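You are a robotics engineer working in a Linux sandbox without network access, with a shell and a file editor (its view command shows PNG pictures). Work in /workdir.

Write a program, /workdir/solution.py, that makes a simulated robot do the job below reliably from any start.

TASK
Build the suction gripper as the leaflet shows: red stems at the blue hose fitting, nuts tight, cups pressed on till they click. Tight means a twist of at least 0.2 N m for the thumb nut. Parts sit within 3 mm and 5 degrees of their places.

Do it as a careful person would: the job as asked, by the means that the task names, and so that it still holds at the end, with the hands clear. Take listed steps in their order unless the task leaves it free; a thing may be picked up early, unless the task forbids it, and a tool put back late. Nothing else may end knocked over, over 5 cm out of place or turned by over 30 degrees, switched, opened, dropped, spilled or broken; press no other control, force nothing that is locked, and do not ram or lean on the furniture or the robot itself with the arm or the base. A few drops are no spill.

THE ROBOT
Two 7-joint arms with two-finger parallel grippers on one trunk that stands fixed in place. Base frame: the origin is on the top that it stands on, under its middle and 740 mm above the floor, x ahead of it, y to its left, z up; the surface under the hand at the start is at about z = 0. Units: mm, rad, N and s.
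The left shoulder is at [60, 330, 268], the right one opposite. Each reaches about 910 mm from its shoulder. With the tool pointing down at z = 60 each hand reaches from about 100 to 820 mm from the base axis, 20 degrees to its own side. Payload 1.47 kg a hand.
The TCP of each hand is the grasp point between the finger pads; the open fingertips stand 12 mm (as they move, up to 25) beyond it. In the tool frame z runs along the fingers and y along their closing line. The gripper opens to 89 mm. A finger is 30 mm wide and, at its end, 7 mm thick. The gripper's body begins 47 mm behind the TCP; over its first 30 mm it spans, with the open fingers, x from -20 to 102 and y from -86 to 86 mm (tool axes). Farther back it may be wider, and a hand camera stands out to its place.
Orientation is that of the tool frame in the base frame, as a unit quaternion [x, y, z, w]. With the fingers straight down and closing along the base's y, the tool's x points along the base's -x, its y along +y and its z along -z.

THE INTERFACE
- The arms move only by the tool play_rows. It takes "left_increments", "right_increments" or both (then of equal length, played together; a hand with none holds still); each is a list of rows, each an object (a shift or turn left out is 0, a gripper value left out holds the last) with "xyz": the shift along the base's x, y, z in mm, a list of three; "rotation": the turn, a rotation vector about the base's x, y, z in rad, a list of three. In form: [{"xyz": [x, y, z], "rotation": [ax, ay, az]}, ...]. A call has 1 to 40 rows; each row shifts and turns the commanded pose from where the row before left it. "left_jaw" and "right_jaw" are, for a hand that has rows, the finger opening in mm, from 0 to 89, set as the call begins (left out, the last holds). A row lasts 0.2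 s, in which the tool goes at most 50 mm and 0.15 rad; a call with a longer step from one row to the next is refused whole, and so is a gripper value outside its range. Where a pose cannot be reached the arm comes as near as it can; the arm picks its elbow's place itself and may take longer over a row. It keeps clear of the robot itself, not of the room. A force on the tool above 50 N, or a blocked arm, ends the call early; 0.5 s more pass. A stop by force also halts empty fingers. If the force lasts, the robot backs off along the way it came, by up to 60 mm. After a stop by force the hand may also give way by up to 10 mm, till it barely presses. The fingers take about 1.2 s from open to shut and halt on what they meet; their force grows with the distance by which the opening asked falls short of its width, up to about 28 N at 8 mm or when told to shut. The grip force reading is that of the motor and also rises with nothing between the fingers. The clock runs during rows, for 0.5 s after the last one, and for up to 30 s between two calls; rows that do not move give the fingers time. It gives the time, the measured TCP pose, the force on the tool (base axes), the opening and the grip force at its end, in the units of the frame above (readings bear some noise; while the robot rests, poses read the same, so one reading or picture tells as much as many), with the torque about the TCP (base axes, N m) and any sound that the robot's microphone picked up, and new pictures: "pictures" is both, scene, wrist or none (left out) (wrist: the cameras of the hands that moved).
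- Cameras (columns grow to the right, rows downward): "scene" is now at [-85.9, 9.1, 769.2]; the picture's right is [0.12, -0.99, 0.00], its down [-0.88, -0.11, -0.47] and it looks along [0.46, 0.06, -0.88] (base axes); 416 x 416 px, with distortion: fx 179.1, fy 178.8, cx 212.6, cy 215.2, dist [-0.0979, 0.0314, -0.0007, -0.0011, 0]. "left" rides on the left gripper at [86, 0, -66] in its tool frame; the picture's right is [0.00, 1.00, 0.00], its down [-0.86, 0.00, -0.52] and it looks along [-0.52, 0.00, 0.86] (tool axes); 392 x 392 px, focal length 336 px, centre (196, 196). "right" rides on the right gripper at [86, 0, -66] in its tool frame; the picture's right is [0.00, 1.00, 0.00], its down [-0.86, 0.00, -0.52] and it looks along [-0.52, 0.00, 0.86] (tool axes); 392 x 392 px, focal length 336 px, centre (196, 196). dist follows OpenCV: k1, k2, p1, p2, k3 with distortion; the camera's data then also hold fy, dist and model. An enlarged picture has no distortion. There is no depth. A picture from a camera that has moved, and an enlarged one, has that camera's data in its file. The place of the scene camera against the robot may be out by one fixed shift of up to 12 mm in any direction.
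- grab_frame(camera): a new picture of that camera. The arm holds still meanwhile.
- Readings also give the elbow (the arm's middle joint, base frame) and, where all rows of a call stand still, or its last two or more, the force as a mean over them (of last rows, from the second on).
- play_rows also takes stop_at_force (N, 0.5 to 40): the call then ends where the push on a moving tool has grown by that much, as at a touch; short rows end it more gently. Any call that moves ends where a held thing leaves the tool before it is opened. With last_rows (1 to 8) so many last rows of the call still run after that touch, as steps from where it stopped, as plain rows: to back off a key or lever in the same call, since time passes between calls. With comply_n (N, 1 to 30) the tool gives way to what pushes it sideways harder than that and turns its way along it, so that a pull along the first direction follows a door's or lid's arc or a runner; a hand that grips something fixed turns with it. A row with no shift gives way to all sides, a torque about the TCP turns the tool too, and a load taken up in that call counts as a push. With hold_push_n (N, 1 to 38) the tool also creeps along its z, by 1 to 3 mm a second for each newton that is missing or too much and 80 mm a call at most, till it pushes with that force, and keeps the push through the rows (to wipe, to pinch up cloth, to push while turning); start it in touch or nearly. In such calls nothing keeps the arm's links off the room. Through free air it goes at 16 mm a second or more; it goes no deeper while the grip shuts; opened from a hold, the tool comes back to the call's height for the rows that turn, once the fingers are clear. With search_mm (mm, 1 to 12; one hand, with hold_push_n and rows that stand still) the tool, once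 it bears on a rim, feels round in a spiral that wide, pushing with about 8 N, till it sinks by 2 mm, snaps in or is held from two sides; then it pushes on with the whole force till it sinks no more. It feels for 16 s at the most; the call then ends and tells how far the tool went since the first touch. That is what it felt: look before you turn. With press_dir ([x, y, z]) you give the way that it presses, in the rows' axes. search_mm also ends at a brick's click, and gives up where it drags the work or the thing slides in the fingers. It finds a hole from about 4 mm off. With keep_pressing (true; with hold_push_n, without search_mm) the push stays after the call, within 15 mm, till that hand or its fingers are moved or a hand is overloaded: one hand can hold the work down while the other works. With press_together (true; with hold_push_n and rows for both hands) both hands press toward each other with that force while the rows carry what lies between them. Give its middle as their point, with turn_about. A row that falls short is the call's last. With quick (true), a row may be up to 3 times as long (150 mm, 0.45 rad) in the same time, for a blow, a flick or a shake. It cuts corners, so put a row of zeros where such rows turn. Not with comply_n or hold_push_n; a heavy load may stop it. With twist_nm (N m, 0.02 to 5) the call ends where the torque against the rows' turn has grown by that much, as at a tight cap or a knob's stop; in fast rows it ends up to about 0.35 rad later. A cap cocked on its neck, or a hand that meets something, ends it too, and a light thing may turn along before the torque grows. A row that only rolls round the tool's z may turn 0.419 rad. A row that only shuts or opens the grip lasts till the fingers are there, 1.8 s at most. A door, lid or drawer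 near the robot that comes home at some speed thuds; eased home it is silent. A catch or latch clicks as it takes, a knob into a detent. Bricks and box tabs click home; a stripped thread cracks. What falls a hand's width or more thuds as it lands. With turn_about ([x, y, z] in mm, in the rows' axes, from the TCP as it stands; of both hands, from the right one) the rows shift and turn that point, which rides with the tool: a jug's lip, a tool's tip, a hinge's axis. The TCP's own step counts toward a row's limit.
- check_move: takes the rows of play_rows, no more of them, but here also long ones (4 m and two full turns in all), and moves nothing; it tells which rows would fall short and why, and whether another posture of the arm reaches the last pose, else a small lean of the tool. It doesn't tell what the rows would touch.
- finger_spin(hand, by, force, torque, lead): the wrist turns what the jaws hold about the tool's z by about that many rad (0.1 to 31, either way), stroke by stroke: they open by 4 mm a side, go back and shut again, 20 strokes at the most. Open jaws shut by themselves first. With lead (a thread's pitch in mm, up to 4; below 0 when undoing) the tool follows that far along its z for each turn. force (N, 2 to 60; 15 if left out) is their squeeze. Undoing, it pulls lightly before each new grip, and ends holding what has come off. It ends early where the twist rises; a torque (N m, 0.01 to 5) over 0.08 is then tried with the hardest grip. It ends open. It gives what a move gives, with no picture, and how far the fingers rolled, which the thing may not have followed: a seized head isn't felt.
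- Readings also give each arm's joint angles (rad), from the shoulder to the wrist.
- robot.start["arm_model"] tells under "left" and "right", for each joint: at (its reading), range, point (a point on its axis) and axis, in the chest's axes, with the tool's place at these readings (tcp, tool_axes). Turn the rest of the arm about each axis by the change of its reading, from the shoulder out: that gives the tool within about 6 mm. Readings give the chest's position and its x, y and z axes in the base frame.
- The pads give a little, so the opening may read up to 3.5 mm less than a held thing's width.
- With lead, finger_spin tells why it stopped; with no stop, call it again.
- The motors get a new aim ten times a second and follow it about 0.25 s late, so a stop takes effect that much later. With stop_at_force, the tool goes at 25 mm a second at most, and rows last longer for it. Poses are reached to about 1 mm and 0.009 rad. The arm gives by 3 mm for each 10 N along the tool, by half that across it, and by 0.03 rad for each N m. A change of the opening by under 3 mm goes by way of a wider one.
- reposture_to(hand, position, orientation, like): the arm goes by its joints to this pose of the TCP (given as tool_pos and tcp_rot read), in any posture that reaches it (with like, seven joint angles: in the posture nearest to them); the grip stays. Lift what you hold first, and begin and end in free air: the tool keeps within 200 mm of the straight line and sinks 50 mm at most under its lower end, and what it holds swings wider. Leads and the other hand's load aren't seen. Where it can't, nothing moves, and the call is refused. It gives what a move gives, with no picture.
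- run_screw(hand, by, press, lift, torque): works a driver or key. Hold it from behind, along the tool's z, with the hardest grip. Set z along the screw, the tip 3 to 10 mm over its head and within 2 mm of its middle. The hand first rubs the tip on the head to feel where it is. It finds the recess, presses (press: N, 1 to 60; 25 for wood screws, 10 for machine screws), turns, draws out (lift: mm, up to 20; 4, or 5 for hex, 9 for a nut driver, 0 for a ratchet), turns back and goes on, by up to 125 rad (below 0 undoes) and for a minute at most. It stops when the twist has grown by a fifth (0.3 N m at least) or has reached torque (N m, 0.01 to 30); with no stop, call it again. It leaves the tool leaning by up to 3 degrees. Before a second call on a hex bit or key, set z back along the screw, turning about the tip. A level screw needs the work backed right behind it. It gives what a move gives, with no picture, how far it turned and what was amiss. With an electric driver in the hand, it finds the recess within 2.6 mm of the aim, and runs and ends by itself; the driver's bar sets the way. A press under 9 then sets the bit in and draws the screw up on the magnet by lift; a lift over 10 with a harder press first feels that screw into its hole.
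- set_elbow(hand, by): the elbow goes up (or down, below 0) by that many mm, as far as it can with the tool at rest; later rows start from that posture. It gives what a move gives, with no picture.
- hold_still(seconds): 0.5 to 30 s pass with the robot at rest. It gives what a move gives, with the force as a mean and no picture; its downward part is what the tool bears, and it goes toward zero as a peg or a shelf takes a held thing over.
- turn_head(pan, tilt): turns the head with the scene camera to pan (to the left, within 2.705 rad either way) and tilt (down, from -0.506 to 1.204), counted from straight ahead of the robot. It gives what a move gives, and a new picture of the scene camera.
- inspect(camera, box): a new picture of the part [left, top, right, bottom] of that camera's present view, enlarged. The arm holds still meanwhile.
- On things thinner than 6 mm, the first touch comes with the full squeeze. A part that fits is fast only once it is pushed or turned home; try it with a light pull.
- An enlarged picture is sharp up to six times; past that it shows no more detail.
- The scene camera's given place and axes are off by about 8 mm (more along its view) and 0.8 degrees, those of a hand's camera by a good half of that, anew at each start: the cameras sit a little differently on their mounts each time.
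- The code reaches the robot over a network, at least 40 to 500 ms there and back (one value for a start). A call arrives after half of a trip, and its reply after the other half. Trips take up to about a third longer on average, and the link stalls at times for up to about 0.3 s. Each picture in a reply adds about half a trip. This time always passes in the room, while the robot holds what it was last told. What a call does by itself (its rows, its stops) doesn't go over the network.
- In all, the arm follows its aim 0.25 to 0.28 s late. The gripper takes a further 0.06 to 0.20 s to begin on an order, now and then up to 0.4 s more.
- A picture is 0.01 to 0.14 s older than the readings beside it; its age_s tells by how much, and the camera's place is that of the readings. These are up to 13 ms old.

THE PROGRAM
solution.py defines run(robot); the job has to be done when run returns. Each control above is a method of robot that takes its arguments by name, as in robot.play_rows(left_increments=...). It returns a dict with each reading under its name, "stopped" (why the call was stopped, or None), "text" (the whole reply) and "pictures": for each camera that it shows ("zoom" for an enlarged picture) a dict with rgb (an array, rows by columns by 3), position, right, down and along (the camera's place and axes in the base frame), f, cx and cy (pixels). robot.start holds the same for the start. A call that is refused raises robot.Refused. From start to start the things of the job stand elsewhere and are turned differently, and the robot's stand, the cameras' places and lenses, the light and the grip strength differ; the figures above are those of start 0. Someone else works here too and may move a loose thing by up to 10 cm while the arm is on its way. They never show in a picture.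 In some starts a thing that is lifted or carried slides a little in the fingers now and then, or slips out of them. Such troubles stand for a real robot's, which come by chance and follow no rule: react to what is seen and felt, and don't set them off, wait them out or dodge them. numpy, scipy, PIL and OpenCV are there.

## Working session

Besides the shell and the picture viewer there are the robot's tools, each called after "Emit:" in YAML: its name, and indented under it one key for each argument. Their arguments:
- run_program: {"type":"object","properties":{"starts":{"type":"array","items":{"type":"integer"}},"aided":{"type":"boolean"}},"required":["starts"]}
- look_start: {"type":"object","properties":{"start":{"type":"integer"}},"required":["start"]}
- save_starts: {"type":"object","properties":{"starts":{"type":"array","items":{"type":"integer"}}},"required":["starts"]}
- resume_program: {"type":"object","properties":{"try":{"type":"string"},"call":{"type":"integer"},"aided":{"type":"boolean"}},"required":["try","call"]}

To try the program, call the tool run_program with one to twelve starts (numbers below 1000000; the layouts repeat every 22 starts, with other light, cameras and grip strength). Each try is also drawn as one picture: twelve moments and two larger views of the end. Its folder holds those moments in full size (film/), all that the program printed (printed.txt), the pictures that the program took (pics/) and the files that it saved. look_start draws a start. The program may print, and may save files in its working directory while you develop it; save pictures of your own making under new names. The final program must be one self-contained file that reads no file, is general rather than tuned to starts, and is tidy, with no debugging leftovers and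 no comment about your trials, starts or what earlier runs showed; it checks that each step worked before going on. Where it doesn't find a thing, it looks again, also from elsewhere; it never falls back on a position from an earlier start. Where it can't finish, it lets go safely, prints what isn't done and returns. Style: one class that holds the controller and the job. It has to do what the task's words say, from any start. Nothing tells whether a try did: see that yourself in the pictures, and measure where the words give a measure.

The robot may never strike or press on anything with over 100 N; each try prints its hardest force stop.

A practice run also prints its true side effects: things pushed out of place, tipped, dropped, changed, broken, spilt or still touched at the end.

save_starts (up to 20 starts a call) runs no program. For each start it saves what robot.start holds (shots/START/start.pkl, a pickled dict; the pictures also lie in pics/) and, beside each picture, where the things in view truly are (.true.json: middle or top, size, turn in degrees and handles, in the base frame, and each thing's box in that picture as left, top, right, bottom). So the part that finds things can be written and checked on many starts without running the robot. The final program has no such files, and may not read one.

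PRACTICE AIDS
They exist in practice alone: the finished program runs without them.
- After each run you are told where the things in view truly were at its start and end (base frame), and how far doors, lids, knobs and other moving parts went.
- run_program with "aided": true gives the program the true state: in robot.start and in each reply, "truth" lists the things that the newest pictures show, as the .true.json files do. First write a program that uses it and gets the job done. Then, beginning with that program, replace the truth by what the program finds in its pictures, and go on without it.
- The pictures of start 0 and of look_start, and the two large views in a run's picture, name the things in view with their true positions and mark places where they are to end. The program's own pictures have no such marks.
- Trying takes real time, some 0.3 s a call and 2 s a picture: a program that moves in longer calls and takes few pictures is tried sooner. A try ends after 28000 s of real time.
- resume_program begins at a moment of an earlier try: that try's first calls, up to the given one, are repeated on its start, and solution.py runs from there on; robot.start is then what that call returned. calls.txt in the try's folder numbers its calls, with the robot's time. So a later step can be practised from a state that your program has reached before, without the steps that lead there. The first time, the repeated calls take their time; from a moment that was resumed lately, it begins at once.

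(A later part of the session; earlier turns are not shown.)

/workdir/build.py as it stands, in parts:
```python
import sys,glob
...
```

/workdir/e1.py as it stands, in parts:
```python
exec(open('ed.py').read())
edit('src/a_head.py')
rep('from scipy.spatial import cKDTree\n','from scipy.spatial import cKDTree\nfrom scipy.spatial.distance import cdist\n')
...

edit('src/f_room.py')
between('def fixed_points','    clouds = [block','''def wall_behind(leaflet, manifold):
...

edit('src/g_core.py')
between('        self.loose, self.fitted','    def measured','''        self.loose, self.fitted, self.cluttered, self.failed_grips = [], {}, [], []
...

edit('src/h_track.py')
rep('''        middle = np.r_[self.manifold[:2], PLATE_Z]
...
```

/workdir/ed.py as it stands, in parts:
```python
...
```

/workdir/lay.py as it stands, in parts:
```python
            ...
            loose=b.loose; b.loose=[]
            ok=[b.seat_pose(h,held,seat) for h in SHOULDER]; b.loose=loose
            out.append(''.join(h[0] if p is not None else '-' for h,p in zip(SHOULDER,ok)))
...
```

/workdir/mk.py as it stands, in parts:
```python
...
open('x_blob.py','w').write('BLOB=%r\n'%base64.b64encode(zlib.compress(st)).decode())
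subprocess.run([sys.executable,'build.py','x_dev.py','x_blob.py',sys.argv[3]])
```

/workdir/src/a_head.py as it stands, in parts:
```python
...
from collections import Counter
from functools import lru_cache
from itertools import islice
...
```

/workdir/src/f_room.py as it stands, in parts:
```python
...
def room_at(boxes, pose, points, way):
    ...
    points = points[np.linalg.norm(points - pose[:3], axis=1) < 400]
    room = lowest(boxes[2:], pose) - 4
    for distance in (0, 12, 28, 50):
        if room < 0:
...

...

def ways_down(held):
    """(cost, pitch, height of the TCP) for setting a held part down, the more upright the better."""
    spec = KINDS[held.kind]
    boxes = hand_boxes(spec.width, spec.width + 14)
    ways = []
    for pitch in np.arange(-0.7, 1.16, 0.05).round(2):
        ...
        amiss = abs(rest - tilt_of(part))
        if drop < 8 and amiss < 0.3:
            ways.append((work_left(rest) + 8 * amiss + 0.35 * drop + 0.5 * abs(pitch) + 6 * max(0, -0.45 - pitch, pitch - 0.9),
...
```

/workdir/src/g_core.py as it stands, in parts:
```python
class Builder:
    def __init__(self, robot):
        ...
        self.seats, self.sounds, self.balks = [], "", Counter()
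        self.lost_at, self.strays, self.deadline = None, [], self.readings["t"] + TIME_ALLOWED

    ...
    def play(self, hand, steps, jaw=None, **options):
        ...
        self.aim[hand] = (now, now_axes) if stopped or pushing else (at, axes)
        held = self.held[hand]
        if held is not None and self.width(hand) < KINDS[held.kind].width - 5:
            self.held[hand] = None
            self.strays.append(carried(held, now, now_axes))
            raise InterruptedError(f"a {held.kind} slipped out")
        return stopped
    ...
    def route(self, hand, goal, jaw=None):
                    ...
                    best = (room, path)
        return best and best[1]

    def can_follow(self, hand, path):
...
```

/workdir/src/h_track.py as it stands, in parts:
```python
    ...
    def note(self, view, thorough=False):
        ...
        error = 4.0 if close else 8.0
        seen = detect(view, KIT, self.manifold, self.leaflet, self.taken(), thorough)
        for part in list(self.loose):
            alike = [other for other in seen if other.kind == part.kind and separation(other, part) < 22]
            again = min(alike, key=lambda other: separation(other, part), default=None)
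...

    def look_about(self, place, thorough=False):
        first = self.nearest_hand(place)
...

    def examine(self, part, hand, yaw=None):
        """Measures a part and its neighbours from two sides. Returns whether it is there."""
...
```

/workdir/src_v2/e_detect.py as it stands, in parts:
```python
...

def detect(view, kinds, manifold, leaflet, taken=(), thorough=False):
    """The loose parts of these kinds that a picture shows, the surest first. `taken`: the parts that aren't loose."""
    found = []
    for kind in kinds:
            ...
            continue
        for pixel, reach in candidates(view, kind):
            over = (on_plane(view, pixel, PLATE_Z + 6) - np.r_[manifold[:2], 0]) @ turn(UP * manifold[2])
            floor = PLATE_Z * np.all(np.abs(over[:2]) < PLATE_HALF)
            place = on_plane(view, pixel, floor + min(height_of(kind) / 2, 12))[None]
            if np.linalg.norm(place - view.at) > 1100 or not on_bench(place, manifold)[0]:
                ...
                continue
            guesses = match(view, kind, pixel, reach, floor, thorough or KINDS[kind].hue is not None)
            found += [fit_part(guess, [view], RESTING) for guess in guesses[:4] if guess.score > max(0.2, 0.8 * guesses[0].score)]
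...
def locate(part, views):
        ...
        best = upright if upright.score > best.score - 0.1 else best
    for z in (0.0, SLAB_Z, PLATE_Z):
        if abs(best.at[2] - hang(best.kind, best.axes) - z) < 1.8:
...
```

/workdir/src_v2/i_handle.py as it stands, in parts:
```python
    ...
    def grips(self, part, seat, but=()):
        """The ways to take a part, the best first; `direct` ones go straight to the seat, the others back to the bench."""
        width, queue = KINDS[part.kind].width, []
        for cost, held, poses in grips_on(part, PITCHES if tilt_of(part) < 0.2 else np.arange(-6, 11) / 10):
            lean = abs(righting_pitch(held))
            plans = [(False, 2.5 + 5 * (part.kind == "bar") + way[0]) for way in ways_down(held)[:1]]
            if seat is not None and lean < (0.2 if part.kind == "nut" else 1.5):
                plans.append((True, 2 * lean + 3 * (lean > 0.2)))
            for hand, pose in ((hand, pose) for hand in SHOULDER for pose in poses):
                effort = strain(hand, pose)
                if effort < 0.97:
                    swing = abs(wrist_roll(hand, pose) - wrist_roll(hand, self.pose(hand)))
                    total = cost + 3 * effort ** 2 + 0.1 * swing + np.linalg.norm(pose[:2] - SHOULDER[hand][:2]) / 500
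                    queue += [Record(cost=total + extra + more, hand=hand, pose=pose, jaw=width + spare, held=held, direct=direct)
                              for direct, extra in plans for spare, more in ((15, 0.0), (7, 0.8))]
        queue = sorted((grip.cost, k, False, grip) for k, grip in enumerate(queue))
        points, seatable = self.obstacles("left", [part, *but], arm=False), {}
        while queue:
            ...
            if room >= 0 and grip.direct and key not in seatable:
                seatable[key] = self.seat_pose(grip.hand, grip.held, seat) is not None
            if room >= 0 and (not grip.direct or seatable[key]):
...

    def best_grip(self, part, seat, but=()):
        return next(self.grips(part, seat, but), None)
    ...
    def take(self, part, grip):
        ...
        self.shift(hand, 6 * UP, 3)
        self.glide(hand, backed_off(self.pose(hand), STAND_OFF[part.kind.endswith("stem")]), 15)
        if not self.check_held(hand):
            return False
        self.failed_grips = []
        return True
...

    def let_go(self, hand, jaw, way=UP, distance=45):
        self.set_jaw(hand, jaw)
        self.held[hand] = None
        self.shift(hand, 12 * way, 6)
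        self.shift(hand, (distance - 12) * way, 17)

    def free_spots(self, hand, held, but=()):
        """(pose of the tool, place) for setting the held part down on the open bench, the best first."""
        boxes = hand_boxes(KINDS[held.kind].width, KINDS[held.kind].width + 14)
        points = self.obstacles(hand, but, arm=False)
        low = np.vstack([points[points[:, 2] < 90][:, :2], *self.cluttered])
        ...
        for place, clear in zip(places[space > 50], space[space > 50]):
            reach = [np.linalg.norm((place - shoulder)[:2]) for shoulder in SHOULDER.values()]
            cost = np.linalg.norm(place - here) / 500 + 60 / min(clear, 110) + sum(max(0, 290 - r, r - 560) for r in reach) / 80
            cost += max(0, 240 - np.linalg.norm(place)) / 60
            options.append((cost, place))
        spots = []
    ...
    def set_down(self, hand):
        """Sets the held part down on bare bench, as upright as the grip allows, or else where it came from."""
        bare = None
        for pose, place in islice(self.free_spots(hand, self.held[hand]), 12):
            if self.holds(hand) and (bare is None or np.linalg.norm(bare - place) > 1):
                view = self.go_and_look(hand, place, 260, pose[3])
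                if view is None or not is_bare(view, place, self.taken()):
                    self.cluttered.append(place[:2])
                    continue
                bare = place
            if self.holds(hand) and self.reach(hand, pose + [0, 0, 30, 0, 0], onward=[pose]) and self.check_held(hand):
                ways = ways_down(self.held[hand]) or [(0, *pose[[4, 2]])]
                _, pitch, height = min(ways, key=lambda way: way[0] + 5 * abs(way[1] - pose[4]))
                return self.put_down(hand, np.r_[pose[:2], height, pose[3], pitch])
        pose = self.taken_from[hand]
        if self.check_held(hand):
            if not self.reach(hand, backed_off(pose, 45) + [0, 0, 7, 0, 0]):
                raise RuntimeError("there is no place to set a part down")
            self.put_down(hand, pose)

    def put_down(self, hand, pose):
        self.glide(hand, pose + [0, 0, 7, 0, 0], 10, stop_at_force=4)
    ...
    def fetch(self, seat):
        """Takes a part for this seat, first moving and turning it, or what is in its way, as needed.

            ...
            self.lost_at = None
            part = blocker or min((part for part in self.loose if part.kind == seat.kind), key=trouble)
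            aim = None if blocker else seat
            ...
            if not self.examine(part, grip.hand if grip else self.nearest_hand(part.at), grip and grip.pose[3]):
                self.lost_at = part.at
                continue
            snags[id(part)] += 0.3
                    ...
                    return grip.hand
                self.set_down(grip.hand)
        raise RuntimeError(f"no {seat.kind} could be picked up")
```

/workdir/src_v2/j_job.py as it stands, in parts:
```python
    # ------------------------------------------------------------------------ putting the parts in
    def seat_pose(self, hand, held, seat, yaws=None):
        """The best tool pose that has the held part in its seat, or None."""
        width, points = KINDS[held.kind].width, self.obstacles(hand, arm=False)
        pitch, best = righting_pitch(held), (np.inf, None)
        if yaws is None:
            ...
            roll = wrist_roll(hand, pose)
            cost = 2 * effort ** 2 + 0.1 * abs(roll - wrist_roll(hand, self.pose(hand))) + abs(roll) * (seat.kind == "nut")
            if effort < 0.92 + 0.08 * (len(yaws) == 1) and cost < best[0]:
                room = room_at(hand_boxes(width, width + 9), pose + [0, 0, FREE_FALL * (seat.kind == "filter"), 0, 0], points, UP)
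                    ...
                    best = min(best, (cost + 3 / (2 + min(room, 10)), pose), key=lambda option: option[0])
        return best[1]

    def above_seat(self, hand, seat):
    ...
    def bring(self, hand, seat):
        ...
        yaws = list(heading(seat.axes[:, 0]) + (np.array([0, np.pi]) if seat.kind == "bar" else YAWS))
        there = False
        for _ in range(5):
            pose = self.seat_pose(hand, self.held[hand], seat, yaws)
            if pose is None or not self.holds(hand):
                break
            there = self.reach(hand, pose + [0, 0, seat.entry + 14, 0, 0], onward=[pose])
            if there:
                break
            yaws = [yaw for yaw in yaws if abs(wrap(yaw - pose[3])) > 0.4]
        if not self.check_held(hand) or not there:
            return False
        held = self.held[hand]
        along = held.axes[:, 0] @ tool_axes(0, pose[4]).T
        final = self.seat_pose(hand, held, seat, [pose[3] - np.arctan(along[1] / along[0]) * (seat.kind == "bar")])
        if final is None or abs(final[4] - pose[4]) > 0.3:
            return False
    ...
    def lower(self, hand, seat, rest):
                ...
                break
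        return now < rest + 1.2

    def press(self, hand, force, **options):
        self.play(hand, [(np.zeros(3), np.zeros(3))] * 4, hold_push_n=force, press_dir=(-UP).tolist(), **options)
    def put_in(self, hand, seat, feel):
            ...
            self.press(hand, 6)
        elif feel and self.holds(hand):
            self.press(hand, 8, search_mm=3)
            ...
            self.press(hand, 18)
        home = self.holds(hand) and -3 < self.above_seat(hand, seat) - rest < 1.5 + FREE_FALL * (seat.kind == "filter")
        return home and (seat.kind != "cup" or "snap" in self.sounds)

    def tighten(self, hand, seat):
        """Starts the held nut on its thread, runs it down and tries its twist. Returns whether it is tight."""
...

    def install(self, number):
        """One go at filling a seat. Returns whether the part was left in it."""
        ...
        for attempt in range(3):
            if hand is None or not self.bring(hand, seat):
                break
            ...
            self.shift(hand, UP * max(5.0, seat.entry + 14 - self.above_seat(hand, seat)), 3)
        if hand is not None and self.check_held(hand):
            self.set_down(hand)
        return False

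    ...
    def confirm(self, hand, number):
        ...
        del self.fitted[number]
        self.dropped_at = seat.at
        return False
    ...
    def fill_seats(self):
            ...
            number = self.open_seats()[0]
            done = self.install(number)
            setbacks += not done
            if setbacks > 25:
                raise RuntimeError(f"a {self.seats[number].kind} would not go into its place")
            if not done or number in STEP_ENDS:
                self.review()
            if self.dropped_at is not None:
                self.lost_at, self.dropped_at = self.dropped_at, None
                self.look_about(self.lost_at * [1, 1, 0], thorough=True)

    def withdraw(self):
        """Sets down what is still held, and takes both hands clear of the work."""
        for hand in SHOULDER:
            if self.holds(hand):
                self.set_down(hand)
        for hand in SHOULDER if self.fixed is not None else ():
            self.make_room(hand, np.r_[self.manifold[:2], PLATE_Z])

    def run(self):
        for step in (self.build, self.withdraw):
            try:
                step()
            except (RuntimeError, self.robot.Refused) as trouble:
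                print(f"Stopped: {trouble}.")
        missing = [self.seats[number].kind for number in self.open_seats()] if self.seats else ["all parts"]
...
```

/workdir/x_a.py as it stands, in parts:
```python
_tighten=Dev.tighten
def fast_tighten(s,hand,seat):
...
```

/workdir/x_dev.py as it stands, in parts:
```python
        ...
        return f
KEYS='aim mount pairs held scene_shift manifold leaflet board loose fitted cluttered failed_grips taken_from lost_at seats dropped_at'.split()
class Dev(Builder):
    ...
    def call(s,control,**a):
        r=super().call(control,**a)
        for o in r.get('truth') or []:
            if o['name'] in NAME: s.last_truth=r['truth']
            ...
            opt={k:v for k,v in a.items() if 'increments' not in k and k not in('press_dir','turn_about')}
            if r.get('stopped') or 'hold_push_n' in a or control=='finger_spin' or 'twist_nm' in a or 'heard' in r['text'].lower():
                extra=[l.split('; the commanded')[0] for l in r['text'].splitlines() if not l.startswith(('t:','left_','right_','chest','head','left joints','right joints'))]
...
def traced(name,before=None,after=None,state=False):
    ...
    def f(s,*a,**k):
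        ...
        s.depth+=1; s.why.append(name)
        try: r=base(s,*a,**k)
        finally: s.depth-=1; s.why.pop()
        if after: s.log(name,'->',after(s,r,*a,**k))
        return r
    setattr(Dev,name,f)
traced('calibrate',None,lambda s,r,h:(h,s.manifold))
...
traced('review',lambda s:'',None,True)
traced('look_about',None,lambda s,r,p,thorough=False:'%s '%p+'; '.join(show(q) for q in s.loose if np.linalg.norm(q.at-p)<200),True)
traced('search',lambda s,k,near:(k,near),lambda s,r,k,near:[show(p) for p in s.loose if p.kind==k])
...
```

```bash
cd /workdir && cat > e2.py <<'E'
exec(open('ed.py').read())
edit('src/f_room.py')
rep('''    room = lowest(boxes[2:], pose) - 4
''','''    room = 60.0 if lowest(boxes[2:], pose) > 4 else -1.0
''')
rep('def ways_down(held):','def ways_down(held, slant=0.4):')
rep('''for setting a held part down, the more upright the better."""''','''for setting a held part down, the more upright the better.

    slant: how far it may be left to tip into its resting position.
    """''')
rep('drop < 8 and amiss < 0.3','drop < 20 * slant + 2 and amiss < slant')

edit('src/e_detect.py')
between('def detect(','    found = []','''def floors_at(view, pixel, manifold, taken):
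    """The heights of what a part seen at this pixel may rest on: the manifold's plate, a bar on it, or else the bench."""
    tops = [(np.r_[manifold[:2], PLATE_Z], turn(UP * manifold[2]), PLATE_HALF)]
    tops += [(bar.at + UP * SLAB_Z / 2, bar.axes, KINDS["bar"].half) for bar in taken if bar.kind == "bar"]
    return [at[2] for at, axes, half in tops
            if np.all(np.abs((on_plane(view, pixel, at[2] + 8) - at) @ axes)[:2] < np.add(half, 3))] or [0.0]


def detect(view, kinds, manifold, leaflet, taken=(), toppled=False):
    """The loose parts of these kinds that a picture shows, the surest first.

    taken: the parts that are accounted for. toppled: whether grey stems may be lying.
    """
''')
between('''        for pixel, reach in candidates(view, kind):
            over''','''            place = on_plane(view, pixel, floor''','''        for pixel, reach, floor in ((pixel, reach, floor) for pixel, reach in candidates(view, kind)
                                    for floor in floors_at(view, pixel, manifold, taken)):
''')
rep('floor, thorough or KINDS','floor, toppled or KINDS')
rep('for z in (0.0, SLAB_Z, PLATE_Z):','for z in (0.0, SLAB_Z, PLATE_Z, PLATE_Z + SPACER + SLAB_Z):')

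edit('src/h_track.py')
between('        seen = detect(view, KIT','            alike = [other','''        odd = [part for part in self.loose if close and (part.at[2] > PLATE_Z or tilt_of(part) > 0.3)
               and fit_part(part, [view], (3, 3, 1, 0.05, 0.05, 0.1)).score > 0.55]
        toppled = thorough or any(part.kind == "grey stem" and tilt_of(part) > 0.3 for part in self.loose)
        seen = detect(view, KIT, self.manifold, self.leaflet, self.taken() + odd, toppled)
        for part in [part for part in self.loose if not any(part is other for other in odd)]:
''')
between('    def look_about(','    def examine(','''    def views_of(self, place, distance, count):
        """Close views of a place, each from another side."""
        first, view = self.nearest_hand(place), None
        for k in range(count):
            for hand in (first, OTHER[first]):
                new = self.go_and_look(hand, place, distance, self.pose(hand)[3] + 2.1 * (k > 0), view)
                if new is not None:
                    view = new
                    yield view
                    break

    def views_in_search(self, kind, near):
        """(view, whether to look hard): round `near`, from the head, and then all over the bench with the hands."""
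        for again in (False, True):
            thorough = again or near is not None
            for place in [near] * (near is not None) + [np.r_[self.manifold[:2], PLATE_Z]] * again:
                yield from ((view, True) for view in self.views_of(place, 300, 3))
            self.stand_clear()
            yield from ((view, thorough) for view in self.head_views())
            side = 1 if kind in ("filter", "cup") else -1
            rows = ((-200, 0, 170), (-280, -100, 90))[again]
            places = [on_floor_plan(self.manifold, side * x, y, 0) for k, x in enumerate((230, 460, 0, -230, -460, 660, -660))
                      for y in rows[::(1, -1)[k % 2]]]
            for place in places:
                yield from ((view, thorough) for view in self.views_of(place, 330, 1))

    def count(self, kind):
        return sum(part.kind == kind for part in self.loose)

    def search(self, kind, near, most=None):
        """Looks for one more part of this kind, in `most` pictures. Returns whether it found one."""
        known = self.count(kind)
        for view, thorough in islice(self.views_in_search(kind, near), most):
            self.note(view, thorough)
            if self.count(kind) > known:
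                return True
        return False

    def track_down(self, stray):
        """Looks where a part that fell has come to rest: on the seat below it, or round there."""
        for seat in (self.seats[number] for number in self.open_seats()):
            if seat.kind == stray.kind and np.linalg.norm((seat.at - stray.at)[:2]) < 25:
                views = list(self.views_of(seat.at + UP * seat.entry / 2, 260 if seat.kind == "bar" else 180, 2))
                fits = [fit_part(make_part(seat.kind, seat.at + UP * rise, seat.axes), views, (2, 2, 3, 0.1, 0.1, 0.05))
                        for rise in np.arange(0, seat.entry + 3, 3.0) if views]
                if fits and max(fit.score for fit in fits) > 0.55:
                    self.loose.append(max(fits, key=lambda fit: fit.score))
                    return
        self.search(stray.kind, np.r_[stray.at[:2], 20], 9)

''')

edit('src/i_handle.py')
between('        width, queue = KINDS','            for hand, pose in ((hand','''        width, queue = KINDS[part.kind].width, []
        fitting = self.fitting_costs(seat) if seat is not None else {}
        relay = 2.5 + 5 * (part.kind == "bar") + 1.5 * self.balks["relay"] * (tilt_of(part) < 0.2)
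        for cost, held, poses in grips_on(part, PITCHES if tilt_of(part) < 0.2 else np.arange(-6, 11) / 10):
            lean = abs(righting_pitch(held))
            plans = [(False, relay + way[0]) for way in ways_down(held, 0.3)[:1]]
            if seat is not None and lean < 0.2:
                plans.append((True, 2 * lean))
''')
rep('''queue += [Record(cost=total + extra + more, hand=hand, pose=pose, jaw=width + spare, held=held, direct=direct)
''','''queue += [Record(cost=total + extra + more + (fitting[hand] if direct else 0), hand=hand, pose=pose,
                                     jaw=width + spare, held=held, direct=direct)
''')
rep('self.obstacles("left", [part, *but], arm=False), {}','self.obstacles([part, *but]), {}')
rep('self.seat_pose(grip.hand, grip.held, seat) is not None','self.seat_pose(grip.hand, grip.held, seat, but=[part, *but])[1] is not None')
rep('''    def best_grip(''','''    def fitting_costs(self, seat):
        """For each hand, how much harder than the other one it finds it to fill this seat."""
        held = next(grips_on(seat, (0.0,)))[1]
        costs = {hand: min(self.seat_pose(hand, held, seat)[0], 20) + 2 * self.balks[hand] for hand in SHOULDER}
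        return {hand: cost - min(costs.values()) for hand, cost in costs.items()}

    def best_grip(''')
between('''        self.glide(hand, backed_off(self.pose(hand), STAND_OFF''','    def let_go(','''        self.glide(hand, backed_off(self.pose(hand), STAND_OFF[part.kind.endswith("stem")] + 50 * (part.at[2] > PLATE_Z)), 15)
        self.check_held(hand)
        self.failed_grips = []
        return True

    def check_held(self, hand):
        """Measures anew how the part sits in the fingers."""
        held = self.held[hand]
        expected = carried(held, *self.measured(hand))
        view = self.look(hand, *(() if held.kind == "bar" else (expected.at, 16 + 0.6 * height_of(held.kind))))
        expected = carried(held, *view.tool)
        fits = [fit_part(expected, [view], (shift, 0.25, shift, 0.005, tilt, 0.005), view.tool[1], reaches)
                for shift, tilt, reaches in ((0.4, 0.01, (1.5, 1.2, 1)), (4, 0.01, (8, 6, 4, 3, 2, 1.2, 1)),
                                             (4, 0.2, (8, 6, 4, 3, 2, 1.2, 1)))]
        best = fits[np.argmax([fit.score - 0.08 * k for k, fit in enumerate(fits)])]
        self.held[hand] = relative(best, *view.tool)

''')
rep('''        self.set_jaw(hand, jaw)
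        self.held[hand] = None
''','''        self.held[hand] = None
        self.set_jaw(hand, jaw)
''')
rep('def free_spots(self, hand, held, but=()):','def free_spots(self, hand, held):')
rep('points = self.obstacles(hand, but, arm=False)','points = self.obstacles()')
between('            reach = [np.linalg.norm((place - shoulder)','            options.append((cost, place))','''            own, other = [np.linalg.norm((place - SHOULDER[side])[:2]) for side in (hand, OTHER[hand])]
            cost = np.linalg.norm(place - here) / 500 + 60 / min(clear, 110) + max(0, 240 - np.linalg.norm(place)) / 60
            cost += sum(max(0, 290 - r, r - 560) for r in (own, other)) / 80 + max(0, own - other) / 120
''')
between('''        bare = None
''','    def put_down(','''        bare = None
        for pose, place in islice(self.free_spots(hand, self.held[hand]), 12):
            if bare is None or np.linalg.norm(bare - place) > 1:
                view = self.go_and_look(hand, place, 260, pose[3])
                if view is None or not is_bare(view, place, self.taken()):
                    self.cluttered.append(place[:2])
                    continue
                bare = place
            if self.reach(hand, pose + [0, 0, 30, 0, 0], onward=[pose]):
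                self.check_held(hand)
                ways = ways_down(self.held[hand]) or [(0, *pose[[4, 2]])]
                _, pitch, height = min(ways, key=lambda way: way[0] + 12 * abs(way[1] - pose[4]))
                return self.put_down(hand, np.r_[pose[:2], height, pose[3], pitch])
        pose = self.taken_from[hand]
        if not self.reach(hand, backed_off(pose, 45) + [0, 0, 7, 0, 0]):
            raise RuntimeError("there is no place to set a part down")
        self.put_down(hand, pose)

''')
between('''        """Takes a part for this seat''','            part = blocker or','''        """Takes a part for this seat, first moving and turning it, or what is in its way, as needed. Returns the hand."""
        blocker, snags, lost_at = None, Counter(), None

        def trouble(part):
            work = np.linalg.norm(part.at - seat.at) / 300 + work_left(tilt_of(part)) / 30 + snags[id(part)]
            return work - part.score - 1.5 * (part.at[2] > PLATE_Z)

        for _ in range(20):
            if not self.count(seat.kind) and not self.search(seat.kind, lost_at):
                raise RuntimeError(f"no {seat.kind} is to be found")
''')
rep('''                self.lost_at = part.at
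''','''                lost_at = part.at
''')
rep('''                self.set_down(grip.hand)
''','''                self.balks["relay"] += tilt_of(part) < 0.2 and aim is not None
                self.set_down(grip.hand)
''')

edit('src/g_core.py')
rep('self.lost_at, self.strays, self.deadline = None, [], self','self.strays, self.deadline = [], self')

edit('src/j_job.py')
between('    def seat_pose(','        pitch, best =','''    def seat_pose(self, hand, held, seat, yaws=None, but=()):
        """The best tool pose that has the held part in its seat, as (cost, pose); the pose is None if there is none."""
        width, points = KINDS[held.kind].width, self.obstacles(but)
''')
rep('''cost = 2 * effort ** 2 + 0.1''','''cost = 2 * effort ** 2 + 12 * max(0, effort - 0.9) + 0.1''')
rep('if effort < 0.92 + 0.08 * (len(yaws) == 1) and cost','if effort < 1.12 + 0.08 * (len(yaws) == 1) and cost')
rep('        return best[1]\n','        return best\n')
between('''        there = False
''','''        held = self.held[hand]
        along''','''        there = False
        for _ in range(5):
            pose = self.seat_pose(hand, self.held[hand], seat, yaws)[1]
            there = pose is not None and self.reach(hand, pose + [0, 0, seat.entry + 14, 0, 0], onward=[pose])
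            if there or pose is None:
                break
            yaws = [yaw for yaw in yaws if abs(wrap(yaw - pose[3])) > 0.4]
        self.check_held(hand)
        if not there:
            self.balks[hand] += 1
            return False
''')
rep('''(seat.kind == "bar")])
''','''(seat.kind == "bar")])[1]
''')
rep(' or not self.holds(hand):\n                break\n        return now',':\n                break\n        return now')
rep('elif feel and self.holds(hand):','elif feel:')
rep('home = self.holds(hand) and -3','home = -3')
between('    def tighten(','    def install(','''    def roll_range(self, hand, pose):
        """The highest and the lowest yaw to which the hand can roll from this pose."""
        boxes, points, ends = self.boxes(hand)[2:], self.obstacles(), []
        for way in (0.2, -0.2):
            end = pose
            for step in (pose + [0, 0, 0, k * way, 0] for k in range(1, 26)):
                within = np.sign(way) * (wrist_roll(hand, pose) + step[3] - pose[3]) < 2.5
                if not within or gaps(boxes, step, points).min() < 4 or self.elbow_room(hand, [step]) < -25:
                    break
                end = step
            ends.append(end[3])
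        return ends

    def twist_home(self, hand):
        """With the hardest grip, turns a nut slowly on while its twist grows. Returns whether it is tight."""
        twists = []
        while len(twists) < 3 or len(twists) < 15 and twists[-1] > 0.4 * TIGHT:
            self.play(hand, [(np.zeros(3), -0.01 * UP * k) for k in (0, 1, 1, 1, 0, 0)], 0)
            twists.append(self.readings[hand + "_moment"][2])
            if twists[-1] > 1.5 * TIGHT:
                break
        return max(twists) > 1.2 * TIGHT

    def tighten(self, hand, seat):
        """Starts the held nut on its thread, runs it down stroke by stroke and twists it. Returns whether it is tight."""
        self.play(hand, [(np.zeros(3), -0.13 * UP)] * 12, hold_push_n=4, twist_nm=0.15,
                  turn_about=(self.measured(hand)[1] @ self.held[hand].at).tolist())
        width, self.held[hand] = KINDS["nut"].width, None
        self.set_jaw(hand, width + 10)
        middle = np.array([0, 0, fingertip(width) - 3])
        pose = np.r_[seat.at + UP * middle[2], self.pose(hand)[3], 0]
        self.close_in(hand, pose, middle, UP, (0,))
        first, last = self.roll_range(hand, pose)
        for _ in range(int(3 * np.pi * THREAD / LEAD / max(first - last, 1)) + 3):
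            self.roll(hand, first - self.pose(hand)[3], width + 10)
            self.close_in(hand, np.r_[pose[:3], first, 0], middle, UP, (0,))
            if self.roll(hand, last - first, width - 4, twist_nm=TIGHT / 2) and self.twist_home(hand):
                return True
        return False

''')
rep('if hand is None or not self.bring','if not self.bring')
rep('''        if hand is not None and self.check_held(hand):
            self.set_down(hand)
''','''        self.check_held(hand)
        self.set_down(hand)
''')
rep('self.dropped_at = seat.at','self.strays.append(seat)')
between('''            done = self.install(number)
''','    def run(','''            try:
                done = self.install(number)
            except InterruptedError:
                done = False
            setbacks += not done
            if setbacks > 25:
                raise RuntimeError(f"a {self.seats[number].kind} would not go into its place")
            if done:
                self.balks.clear()
            if not done or number in STEP_ENDS:
                self.review()
            while self.strays:
                self.track_down(self.strays.pop(0))

    def withdraw(self):
        """Sets down what is still held, and takes both hands clear of the work."""
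        for hand in SHOULDER:
            if self.held[hand] is not None:
                with suppress(InterruptedError):
                    self.set_down(hand)
        if self.fixed is not None:
            self.stand_clear()

''')
edit('src/a_head.py')
rep('from functools import','from contextlib import suppress\nfrom functools import')

edit('x_dev.py')
rep('taken_from lost_at seats dropped_at','taken_from seats strays balks')
between("traced('look_about'","traced('examine'","""traced('track_down',lambda s,p:show(p),lambda s,r,p:'; '.join(show(q)+' '+s.true(q) for q in s.loose if q.kind==p.kind),True)
traced('search',lambda s,k,near,most=None:(k,near,most),lambda s,r,k,near,most=None:[show(p) for p in s.loose if p.kind==k])
""")
between("traced('check_held'","traced('set_down'","""traced('check_held',None,lambda s,r,h:'at %s axis %s %s'%(s.held[h].at,s.held[h].axes[:,2].round(3),s.true(carried(s.held[h],*s.measured(h)))))
""")
between("_tighten=Dev.tighten",None,"")
rep("""        r=super().call(control,**a)
""","""        if time.time()-s.t0>s.cap: s.cap+=300; raise RuntimeError('wall clock')
        r=super().call(control,**a)
""")
rep("    why=[]\n","    why=[]; cap=3300\n")
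rep("if r.get('stopped') or 'hold_push_n' in a or","if r.get('stopped') or 'hold_push_n' in a or s.why[-1:]==['tighten'] or")
rep("""        try: r=base(s,*a,**k)
""","""        try: r=base(s,*a,**k)
        except InterruptedError:
            if name=='install': s.log('SLIPPED',show(s.strays[-1]))
            raise
""")
E
python e2.py && cat > x_p.py <<'E'
def run(robot):
    def body(b):
        def fill():
            for n in (8,10,12):
                b.install(n)
        b.fill_seats=fill
        b.run()
    harness(robot,body)
E
python build.py x_dev.py x_p.py && python lay.py 2>&1 | tail -3; sed -i 's/b.seat_pose(h,held,seat)/b.seat_pose(h,held,seat)[1]/' lay.py; python lay.py | grep -- "-[lr-] \| [l-]- "
```

```text
2020 lines
17 [255.69 -62.08   1.6 ] [480.43 -85.88  -0.03] lr lr lr lr lr lr lr lr lr lr lr lr lr lr lr lr lr lr
18 [305.58 186.58   1.66] [540.19 167.03   0.03] lr lr lr lr lr lr lr lr lr lr lr lr lr lr lr lr lr lr
19 [ 321.21 -116.29    1.6 ] [ 545.95 -140.09   -0.03] lr lr lr lr lr lr lr lr lr lr lr lr lr lr lr lr lr lr
16 [250.16 137.85   1.6 ] [441.26 173.14  -0.03] lr lr lr lr lr lr lr lr lr lr l- lr lr lr lr lr lr lrTraceback (most recent call last):
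  File "/workdir/e2.py", line 299, in <module>
    between("_tighten=Dev.tighten",None,"")
    ~~~~~~~^^^^^^^^^^^^^^^^^^^^^^^^^^^^^^^^
  File "<string>", line 11, in between
ValueError: substring not found
```

```bash
cd /workdir && python - <<'E'
exec(open('ed.py').read())
edit('x_dev.py')
rep("""        r=super().call(control,**a)
""","""        if time.time()-s.t0>s.cap: s.cap+=300; raise RuntimeError('wall clock')
        r=super().call(control,**a)
""")
rep("    why=[]\n","    why=[]; cap=3300\n")
rep("if r.get('stopped') or 'hold_push_n' in a or","if r.get('stopped') or 'hold_push_n' in a or s.why[-1:]==['tighten'] or")
rep("""        try: r=base(s,*a,**k)
""","""        try: r=base(s,*a,**k)
        except InterruptedError:
            if name=='install': s.log('SLIPPED',show(s.strays[-1]))
            raise
""")
E
cat > x_a.py <<'E'
def run(robot):
    harness(robot,lambda b:b.run())
E
cat > x_p.py <<'E'
def run(robot):
    def body(b):
        b.cap=900
        def fill():
            for n in (8,10,12):
                b.install(n)
        b.fill_seats=fill
        b.run()
    harness(robot,body)
E
python build.py x_dev.py x_p.py; python -m pyflakes solution.py 2>/dev/null | head
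```

```text
2011 lines
```

Emit:
run_program:
  starts: [5,3,12,16]
  aided: true

```text
start 5: the program ran to its end; ended at 680 s after 331 calls; force stops 2, the hardest at 55 N; side effects: none; picture: runs/019_start5/film.png
truly, at the start (base frame, mm): dust filter middle [419.0, 359.0, 9.0], turned 12.0 degrees; long stem middle [283.0, -68.0, 34.0], turned -116.0 degrees; long stem middle [172.0, -4.0, 34.0], turned 174.0 degrees; short stem middle [294.0, -146.0, 25.0], turned 148.0 degrees; short stem middle [154.0, -222.0, 25.0], turned 171.0 degrees; clamp bar middle [356.0, 416.0, 5.0], turned -92.0 degrees; clamp bar middle [337.0, -299.0, 5.0], turned 98.0 degrees; thumb nut middle [112.0, 26.0, 9.0], turned 169.0 degrees; thumb nut middle [281.0, 4.0, 9.0], turned 105.0 degrees; suction cup middle [334.0, 473.0, 13.0], turned -114.0 degrees; thumb nut middle [65.0, -137.0, 9.0], turned 111.0 degrees; suction cup middle [407.0, 398.0, 13.0], turned 179.0 degrees; thumb nut middle [197.0, -298.0, 9.0], turned -116.0 degrees; suction cup middle [388.0, 276.0, 13.0], turned -30.0 degrees; leaflet middle [548.0, 103.0, 133.0], turned -88.0 degrees; parts board middle [236.0, 412.0, 9.0], turned -91.0 degrees
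truly, at the end (base frame, mm): long stem middle [283.0, -68.0, 34.0], turned -116.0 degrees; long stem middle [172.0, -4.0, 34.0], turned 174.0 degrees; short stem middle [294.0, -146.0, 25.0], turned 148.0 degrees; dust filter middle [112.0, 170.0, 9.0], turned 24.0 degrees; short stem middle [154.0, -222.0, 25.0], turned 171.0 degrees; clamp bar middle [222.0, 139.0, 67.0], turned -90.0 degrees; clamp bar middle [337.0, -299.0, 5.0], turned 98.0 degrees; thumb nut middle [222.0, 234.0, 81.0], turned 161.0 degrees; suction cup middle [224.0, 491.0, 23.0], turned 1.0 degrees; thumb nut middle [281.0, 4.0, 9.0], turned 105.0 degrees; suction cup middle [371.0, 140.0, 13.0], turned -171.0 degrees; thumb nut middle [222.0, 46.0, 81.0], turned 81.0 degrees; suction cup middle [407.0, 398.0, 13.0], turned 179.0 degrees; thumb nut middle [197.0, -298.0, 9.0], turned -116.0 degrees; suction cup middle [388.0, 276.0, 13.0], turned -30.0 degrees; parts board middle [236.0, 412.0, 9.0], turned -91.0 degrees
Stopped: wall clock.
Not fitted: filter, filter, filter, filter, red stem, red stem, grey stem, grey stem, bar, nut, nut, nut, cup, cup, cup, cup.
fitted 2 real 916

start 3: the program ran to its end; ended at 389 s after 259 calls; force stops 0; side effects: none; picture: runs/019_start3/film.png
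truly, at the start (base frame, mm): long stem middle [95.0, -31.0, 34.0], turned -34.0 degrees; dust filter middle [705.0, 305.0, 9.0], turned 88.0 degrees; long stem middle [195.0, 18.0, 34.0], turned 33.0 degrees; dust filter middle [381.0, 454.0, 9.0], turned 126.0 degrees; short stem middle [141.0, -163.0, 25.0], turned -66.0 degrees; dust filter middle [391.0, 214.0, 9.0], turned 0.0 degrees; short stem middle [113.0, -119.0, 25.0], turned 0.0 degrees; clamp bar middle [488.0, 163.0, 5.0], turned -149.0 degrees; clamp bar middle [191.0, -216.0, 5.0], turned 29.0 degrees; thumb nut middle [168.0, 62.0, 9.0], turned -81.0 degrees; suction cup middle [559.0, 433.0, 13.0], turned -172.0 degrees; thumb nut middle [89.0, 184.0, 9.0], turned -173.0 degrees; suction cup middle [527.0, 191.0, 23.0], turned 174.0 degrees; thumb nut middle [159.0, -34.0, 9.0], turned 113.0 degrees; suction cup middle [513.0, 309.0, 23.0], turned 76.0 degrees; thumb nut middle [20.0, -134.0, 9.0], turned -134.0 degrees
truly, at the end (base frame, mm): long stem middle [95.0, -31.0, 34.0], turned -34.0 degrees; dust filter middle [705.0, 305.0, 9.0], turned 88.0 degrees; long stem middle [195.0, 18.0, 34.0], turned 33.0 degrees; dust filter middle [381.0, 454.0, 9.0], turned 126.0 degrees; short stem middle [141.0, -163.0, 25.0], turned -66.0 degrees; short stem middle [113.0, -119.0, 25.0], turned 0.0 degrees; clamp bar middle [488.0, 163.0, 5.0], turned -149.0 degrees; clamp bar middle [123.0, -258.0, 5.0], turned 29.0 degrees; thumb nut middle [168.0, 62.0, 9.0], turned -81.0 degrees; suction cup middle [559.0, 433.0, 13.0], turned -172.0 degrees; thumb nut middle [89.0, 184.0, 9.0], turned -173.0 degrees; suction cup middle [527.0, 191.0, 23.0], turned 174.0 degrees; thumb nut middle [159.0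, -34.0, 9.0], turned 113.0 degrees; suction cup middle [513.0, 309.0, 23.0], turned 76.0 degrees; thumb nut middle [20.0, -134.0, 9.0], turned -134.0 degrees; suction cup middle [452.0, 150.0, 23.0], turned -78.0 degrees
Stopped: no bar could be picked up.
Not fitted: filter, filter, filter, filter, red stem, red stem, grey stem, grey stem, bar, bar, nut, nut, nut, nut, cup, cup, cup, cup.
fitted 0 real 608

start 12: the program ran to its end; ended at 116 s after 88 calls; force stops 0; side effects: none; picture: runs/019_start12/film.png
truly, at the start (base frame, mm): dust filter middle [306.0, 244.0, 9.0], turned -74.0 degrees; long stem middle [307.0, -230.0, 34.0], turned 106.0 degrees; dust filter middle [538.0, 345.0, 9.0], turned 141.0 degrees; long stem middle [445.0, -5.0, 34.0], turned -167.0 degrees; short stem middle [316.0, -177.0, 25.0], turned -142.0 degrees; dust filter middle [352.0, -59.0, 9.0], turned 69.0 degrees; short stem middle [410.0, -182.0, 25.0], turned -154.0 degrees; clamp bar middle [426.0, 160.0, 5.0], turned 80.0 degrees; clamp bar middle [363.0, -387.0, 5.0], turned 1.0 degrees; thumb nut middle [176.0, 2.0, 9.0], turned -77.0 degrees; suction cup middle [228.0, 522.0, 13.0], turned -104.0 degrees; thumb nut middle [279.0, -82.0, 9.0], turned -71.0 degrees; suction cup middle [378.0, 413.0, 13.0], turned -9.0 degrees; thumb nut middle [187.0, -218.0, 9.0], turned -77.0 degrees; suction cup middle [429.0, 347.0, 13.0], turned -20.0 degrees; thumb nut middle [364.0, -276.0, 9.0], turned 124.0 degrees
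truly, at the end (base frame, mm): long stem middle [307.0, -230.0, 34.0], turned 106.0 degrees; long stem middle [445.0, -5.0, 34.0], turned -167.0 degrees; dust filter middle [202.0, 181.0, 9.0], turned -169.0 degrees; short stem middle [316.0, -177.0, 25.0], turned -142.0 degrees; dust filter middle [352.0, -59.0, 9.0], turned 69.0 degrees; short stem middle [410.0, -182.0, 25.0], turned -154.0 degrees; clamp bar middle [427.0, 159.0, 5.0], turned 80.0 degrees; clamp bar middle [363.0, -387.0, 5.0], turned 1.0 degrees; thumb nut middle [176.0, 2.0, 9.0], turned -77.0 degrees; thumb nut middle [279.0, -82.0, 9.0], turned -71.0 degrees; suction cup middle [378.0, 413.0, 13.0], turned -9.0 degrees; thumb nut middle [187.0, -218.0, 9.0], turned -77.0 degrees; suction cup middle [429.0, 347.0, 13.0], turned -20.0 degrees; thumb nut middle [364.0, -276.0, 9.0], turned 124.0 degrees; suction cup middle [374.0, 231.0, 13.0], turned -95.0 degrees; leaflet middle [613.0, 80.0, 133.0], turned -92.0 degrees
^^^^^^^^^^^^^^^^^^^^^^^^^^^^^^^^^^^^^^^^^^^^^^
  File "solution.py", line 1113, in glide
    return self.follow(hand, eased(start, goal, step), jaw, **options)
           ~~~~~~~~~~~^^^^^^^^^^^^^^^^^^^^^^^^^^^^^^^^^^^^^^^^^^^^^^^^
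  File "solution.py", line 1085, in follow
    stopped = self.play(hand, self.steps_to(hand, poses[first:first + 40]), jaw, **options)
  File "solution.py", line 1076, in play
    raise InterruptedError(f"a {held.kind} slipped out")
InterruptedError: a bar slipped out

fitted 0 real 158

start 16: the program ran to its end; ended at 617 s after 317 calls; force stops 0; side effects: none; picture: runs/019_start16/film.png
truly, at the start (base frame, mm): long stem middle [217.0, -82.0, 34.0], turned -101.0 degrees; dust filter middle [374.0, 215.0, 9.0], turned -119.0 degrees; long stem middle [176.0, 29.0, 34.0], turned 35.0 degrees; short stem middle [316.0, -107.0, 25.0], turned -96.0 degrees; short stem middle [355.0, -288.0, 25.0], turned 56.0 degrees; clamp bar middle [381.0, 439.0, 5.0], turned 90.0 degrees; clamp bar middle [461.0, -172.0, 5.0], turned -148.0 degrees; thumb nut middle [77.0, -92.0, 9.0], turned 39.0 degrees; suction cup middle [418.0, 540.0, 13.0], turned -40.0 degrees; thumb nut middle [123.0, -8.0, 9.0], turned 83.0 degrees; suction cup middle [411.0, 477.0, 14.0], turned 93.0 degrees; thumb nut middle [109.0, -234.0, 9.0], turned -144.0 degrees; suction cup middle [356.0, 446.0, 13.0], turned -171.0 degrees; thumb nut middle [313.0, -209.0, 9.0], turned -92.0 degrees; suction cup middle [244.0, 333.0, 23.0], turned -101.0 degrees; leaflet middle [536.0, 178.0, 133.0], turned -94.0 degrees
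truly, at the end (base frame, mm): long stem middle [217.0, -82.0, 34.0], turned -101.0 degrees; long stem middle [176.0, 29.0, 34.0], turned 35.0 degrees; short stem middle [316.0, -107.0, 25.0], turned -96.0 degrees; short stem middle [355.0, -288.0, 25.0], turned 56.0 degrees; clamp bar middle [381.0, 439.0, 5.0], turned 90.0 degrees; clamp bar middle [221.0, 141.0, 67.0], turned -90.0 degrees; thumb nut middle [222.0, 46.0, 81.0], turned -102.0 degrees; suction cup middle [418.0, 540.0, 13.0], turned -40.0 degrees; thumb nut middle [222.0, 234.0, 81.0], turned 48.0 degrees; suction cup middle [411.0, 477.0, 14.0], turned 93.0 degrees; thumb nut middle [109.0, -234.0, 9.0], turned -144.0 degrees; suction cup middle [372.0, 139.0, 13.0], turned 128.0 degrees; thumb nut middle [313.0, -209.0, 9.0], turned -92.0 degrees; suction cup middle [244.0, 333.0, 23.0], turned -101.0 degrees; parts board middle [252.0, 435.0, 9.0], turned -88.0 degrees; torch middle [617.0, -300.0, 22.0], turned -104.0 degrees
Not fitted: filter, filter, filter, filter, red stem, red stem, grey stem, grey stem, bar, nut, nut, cup, cup, cup, cup.
fitted 3 real 896
```

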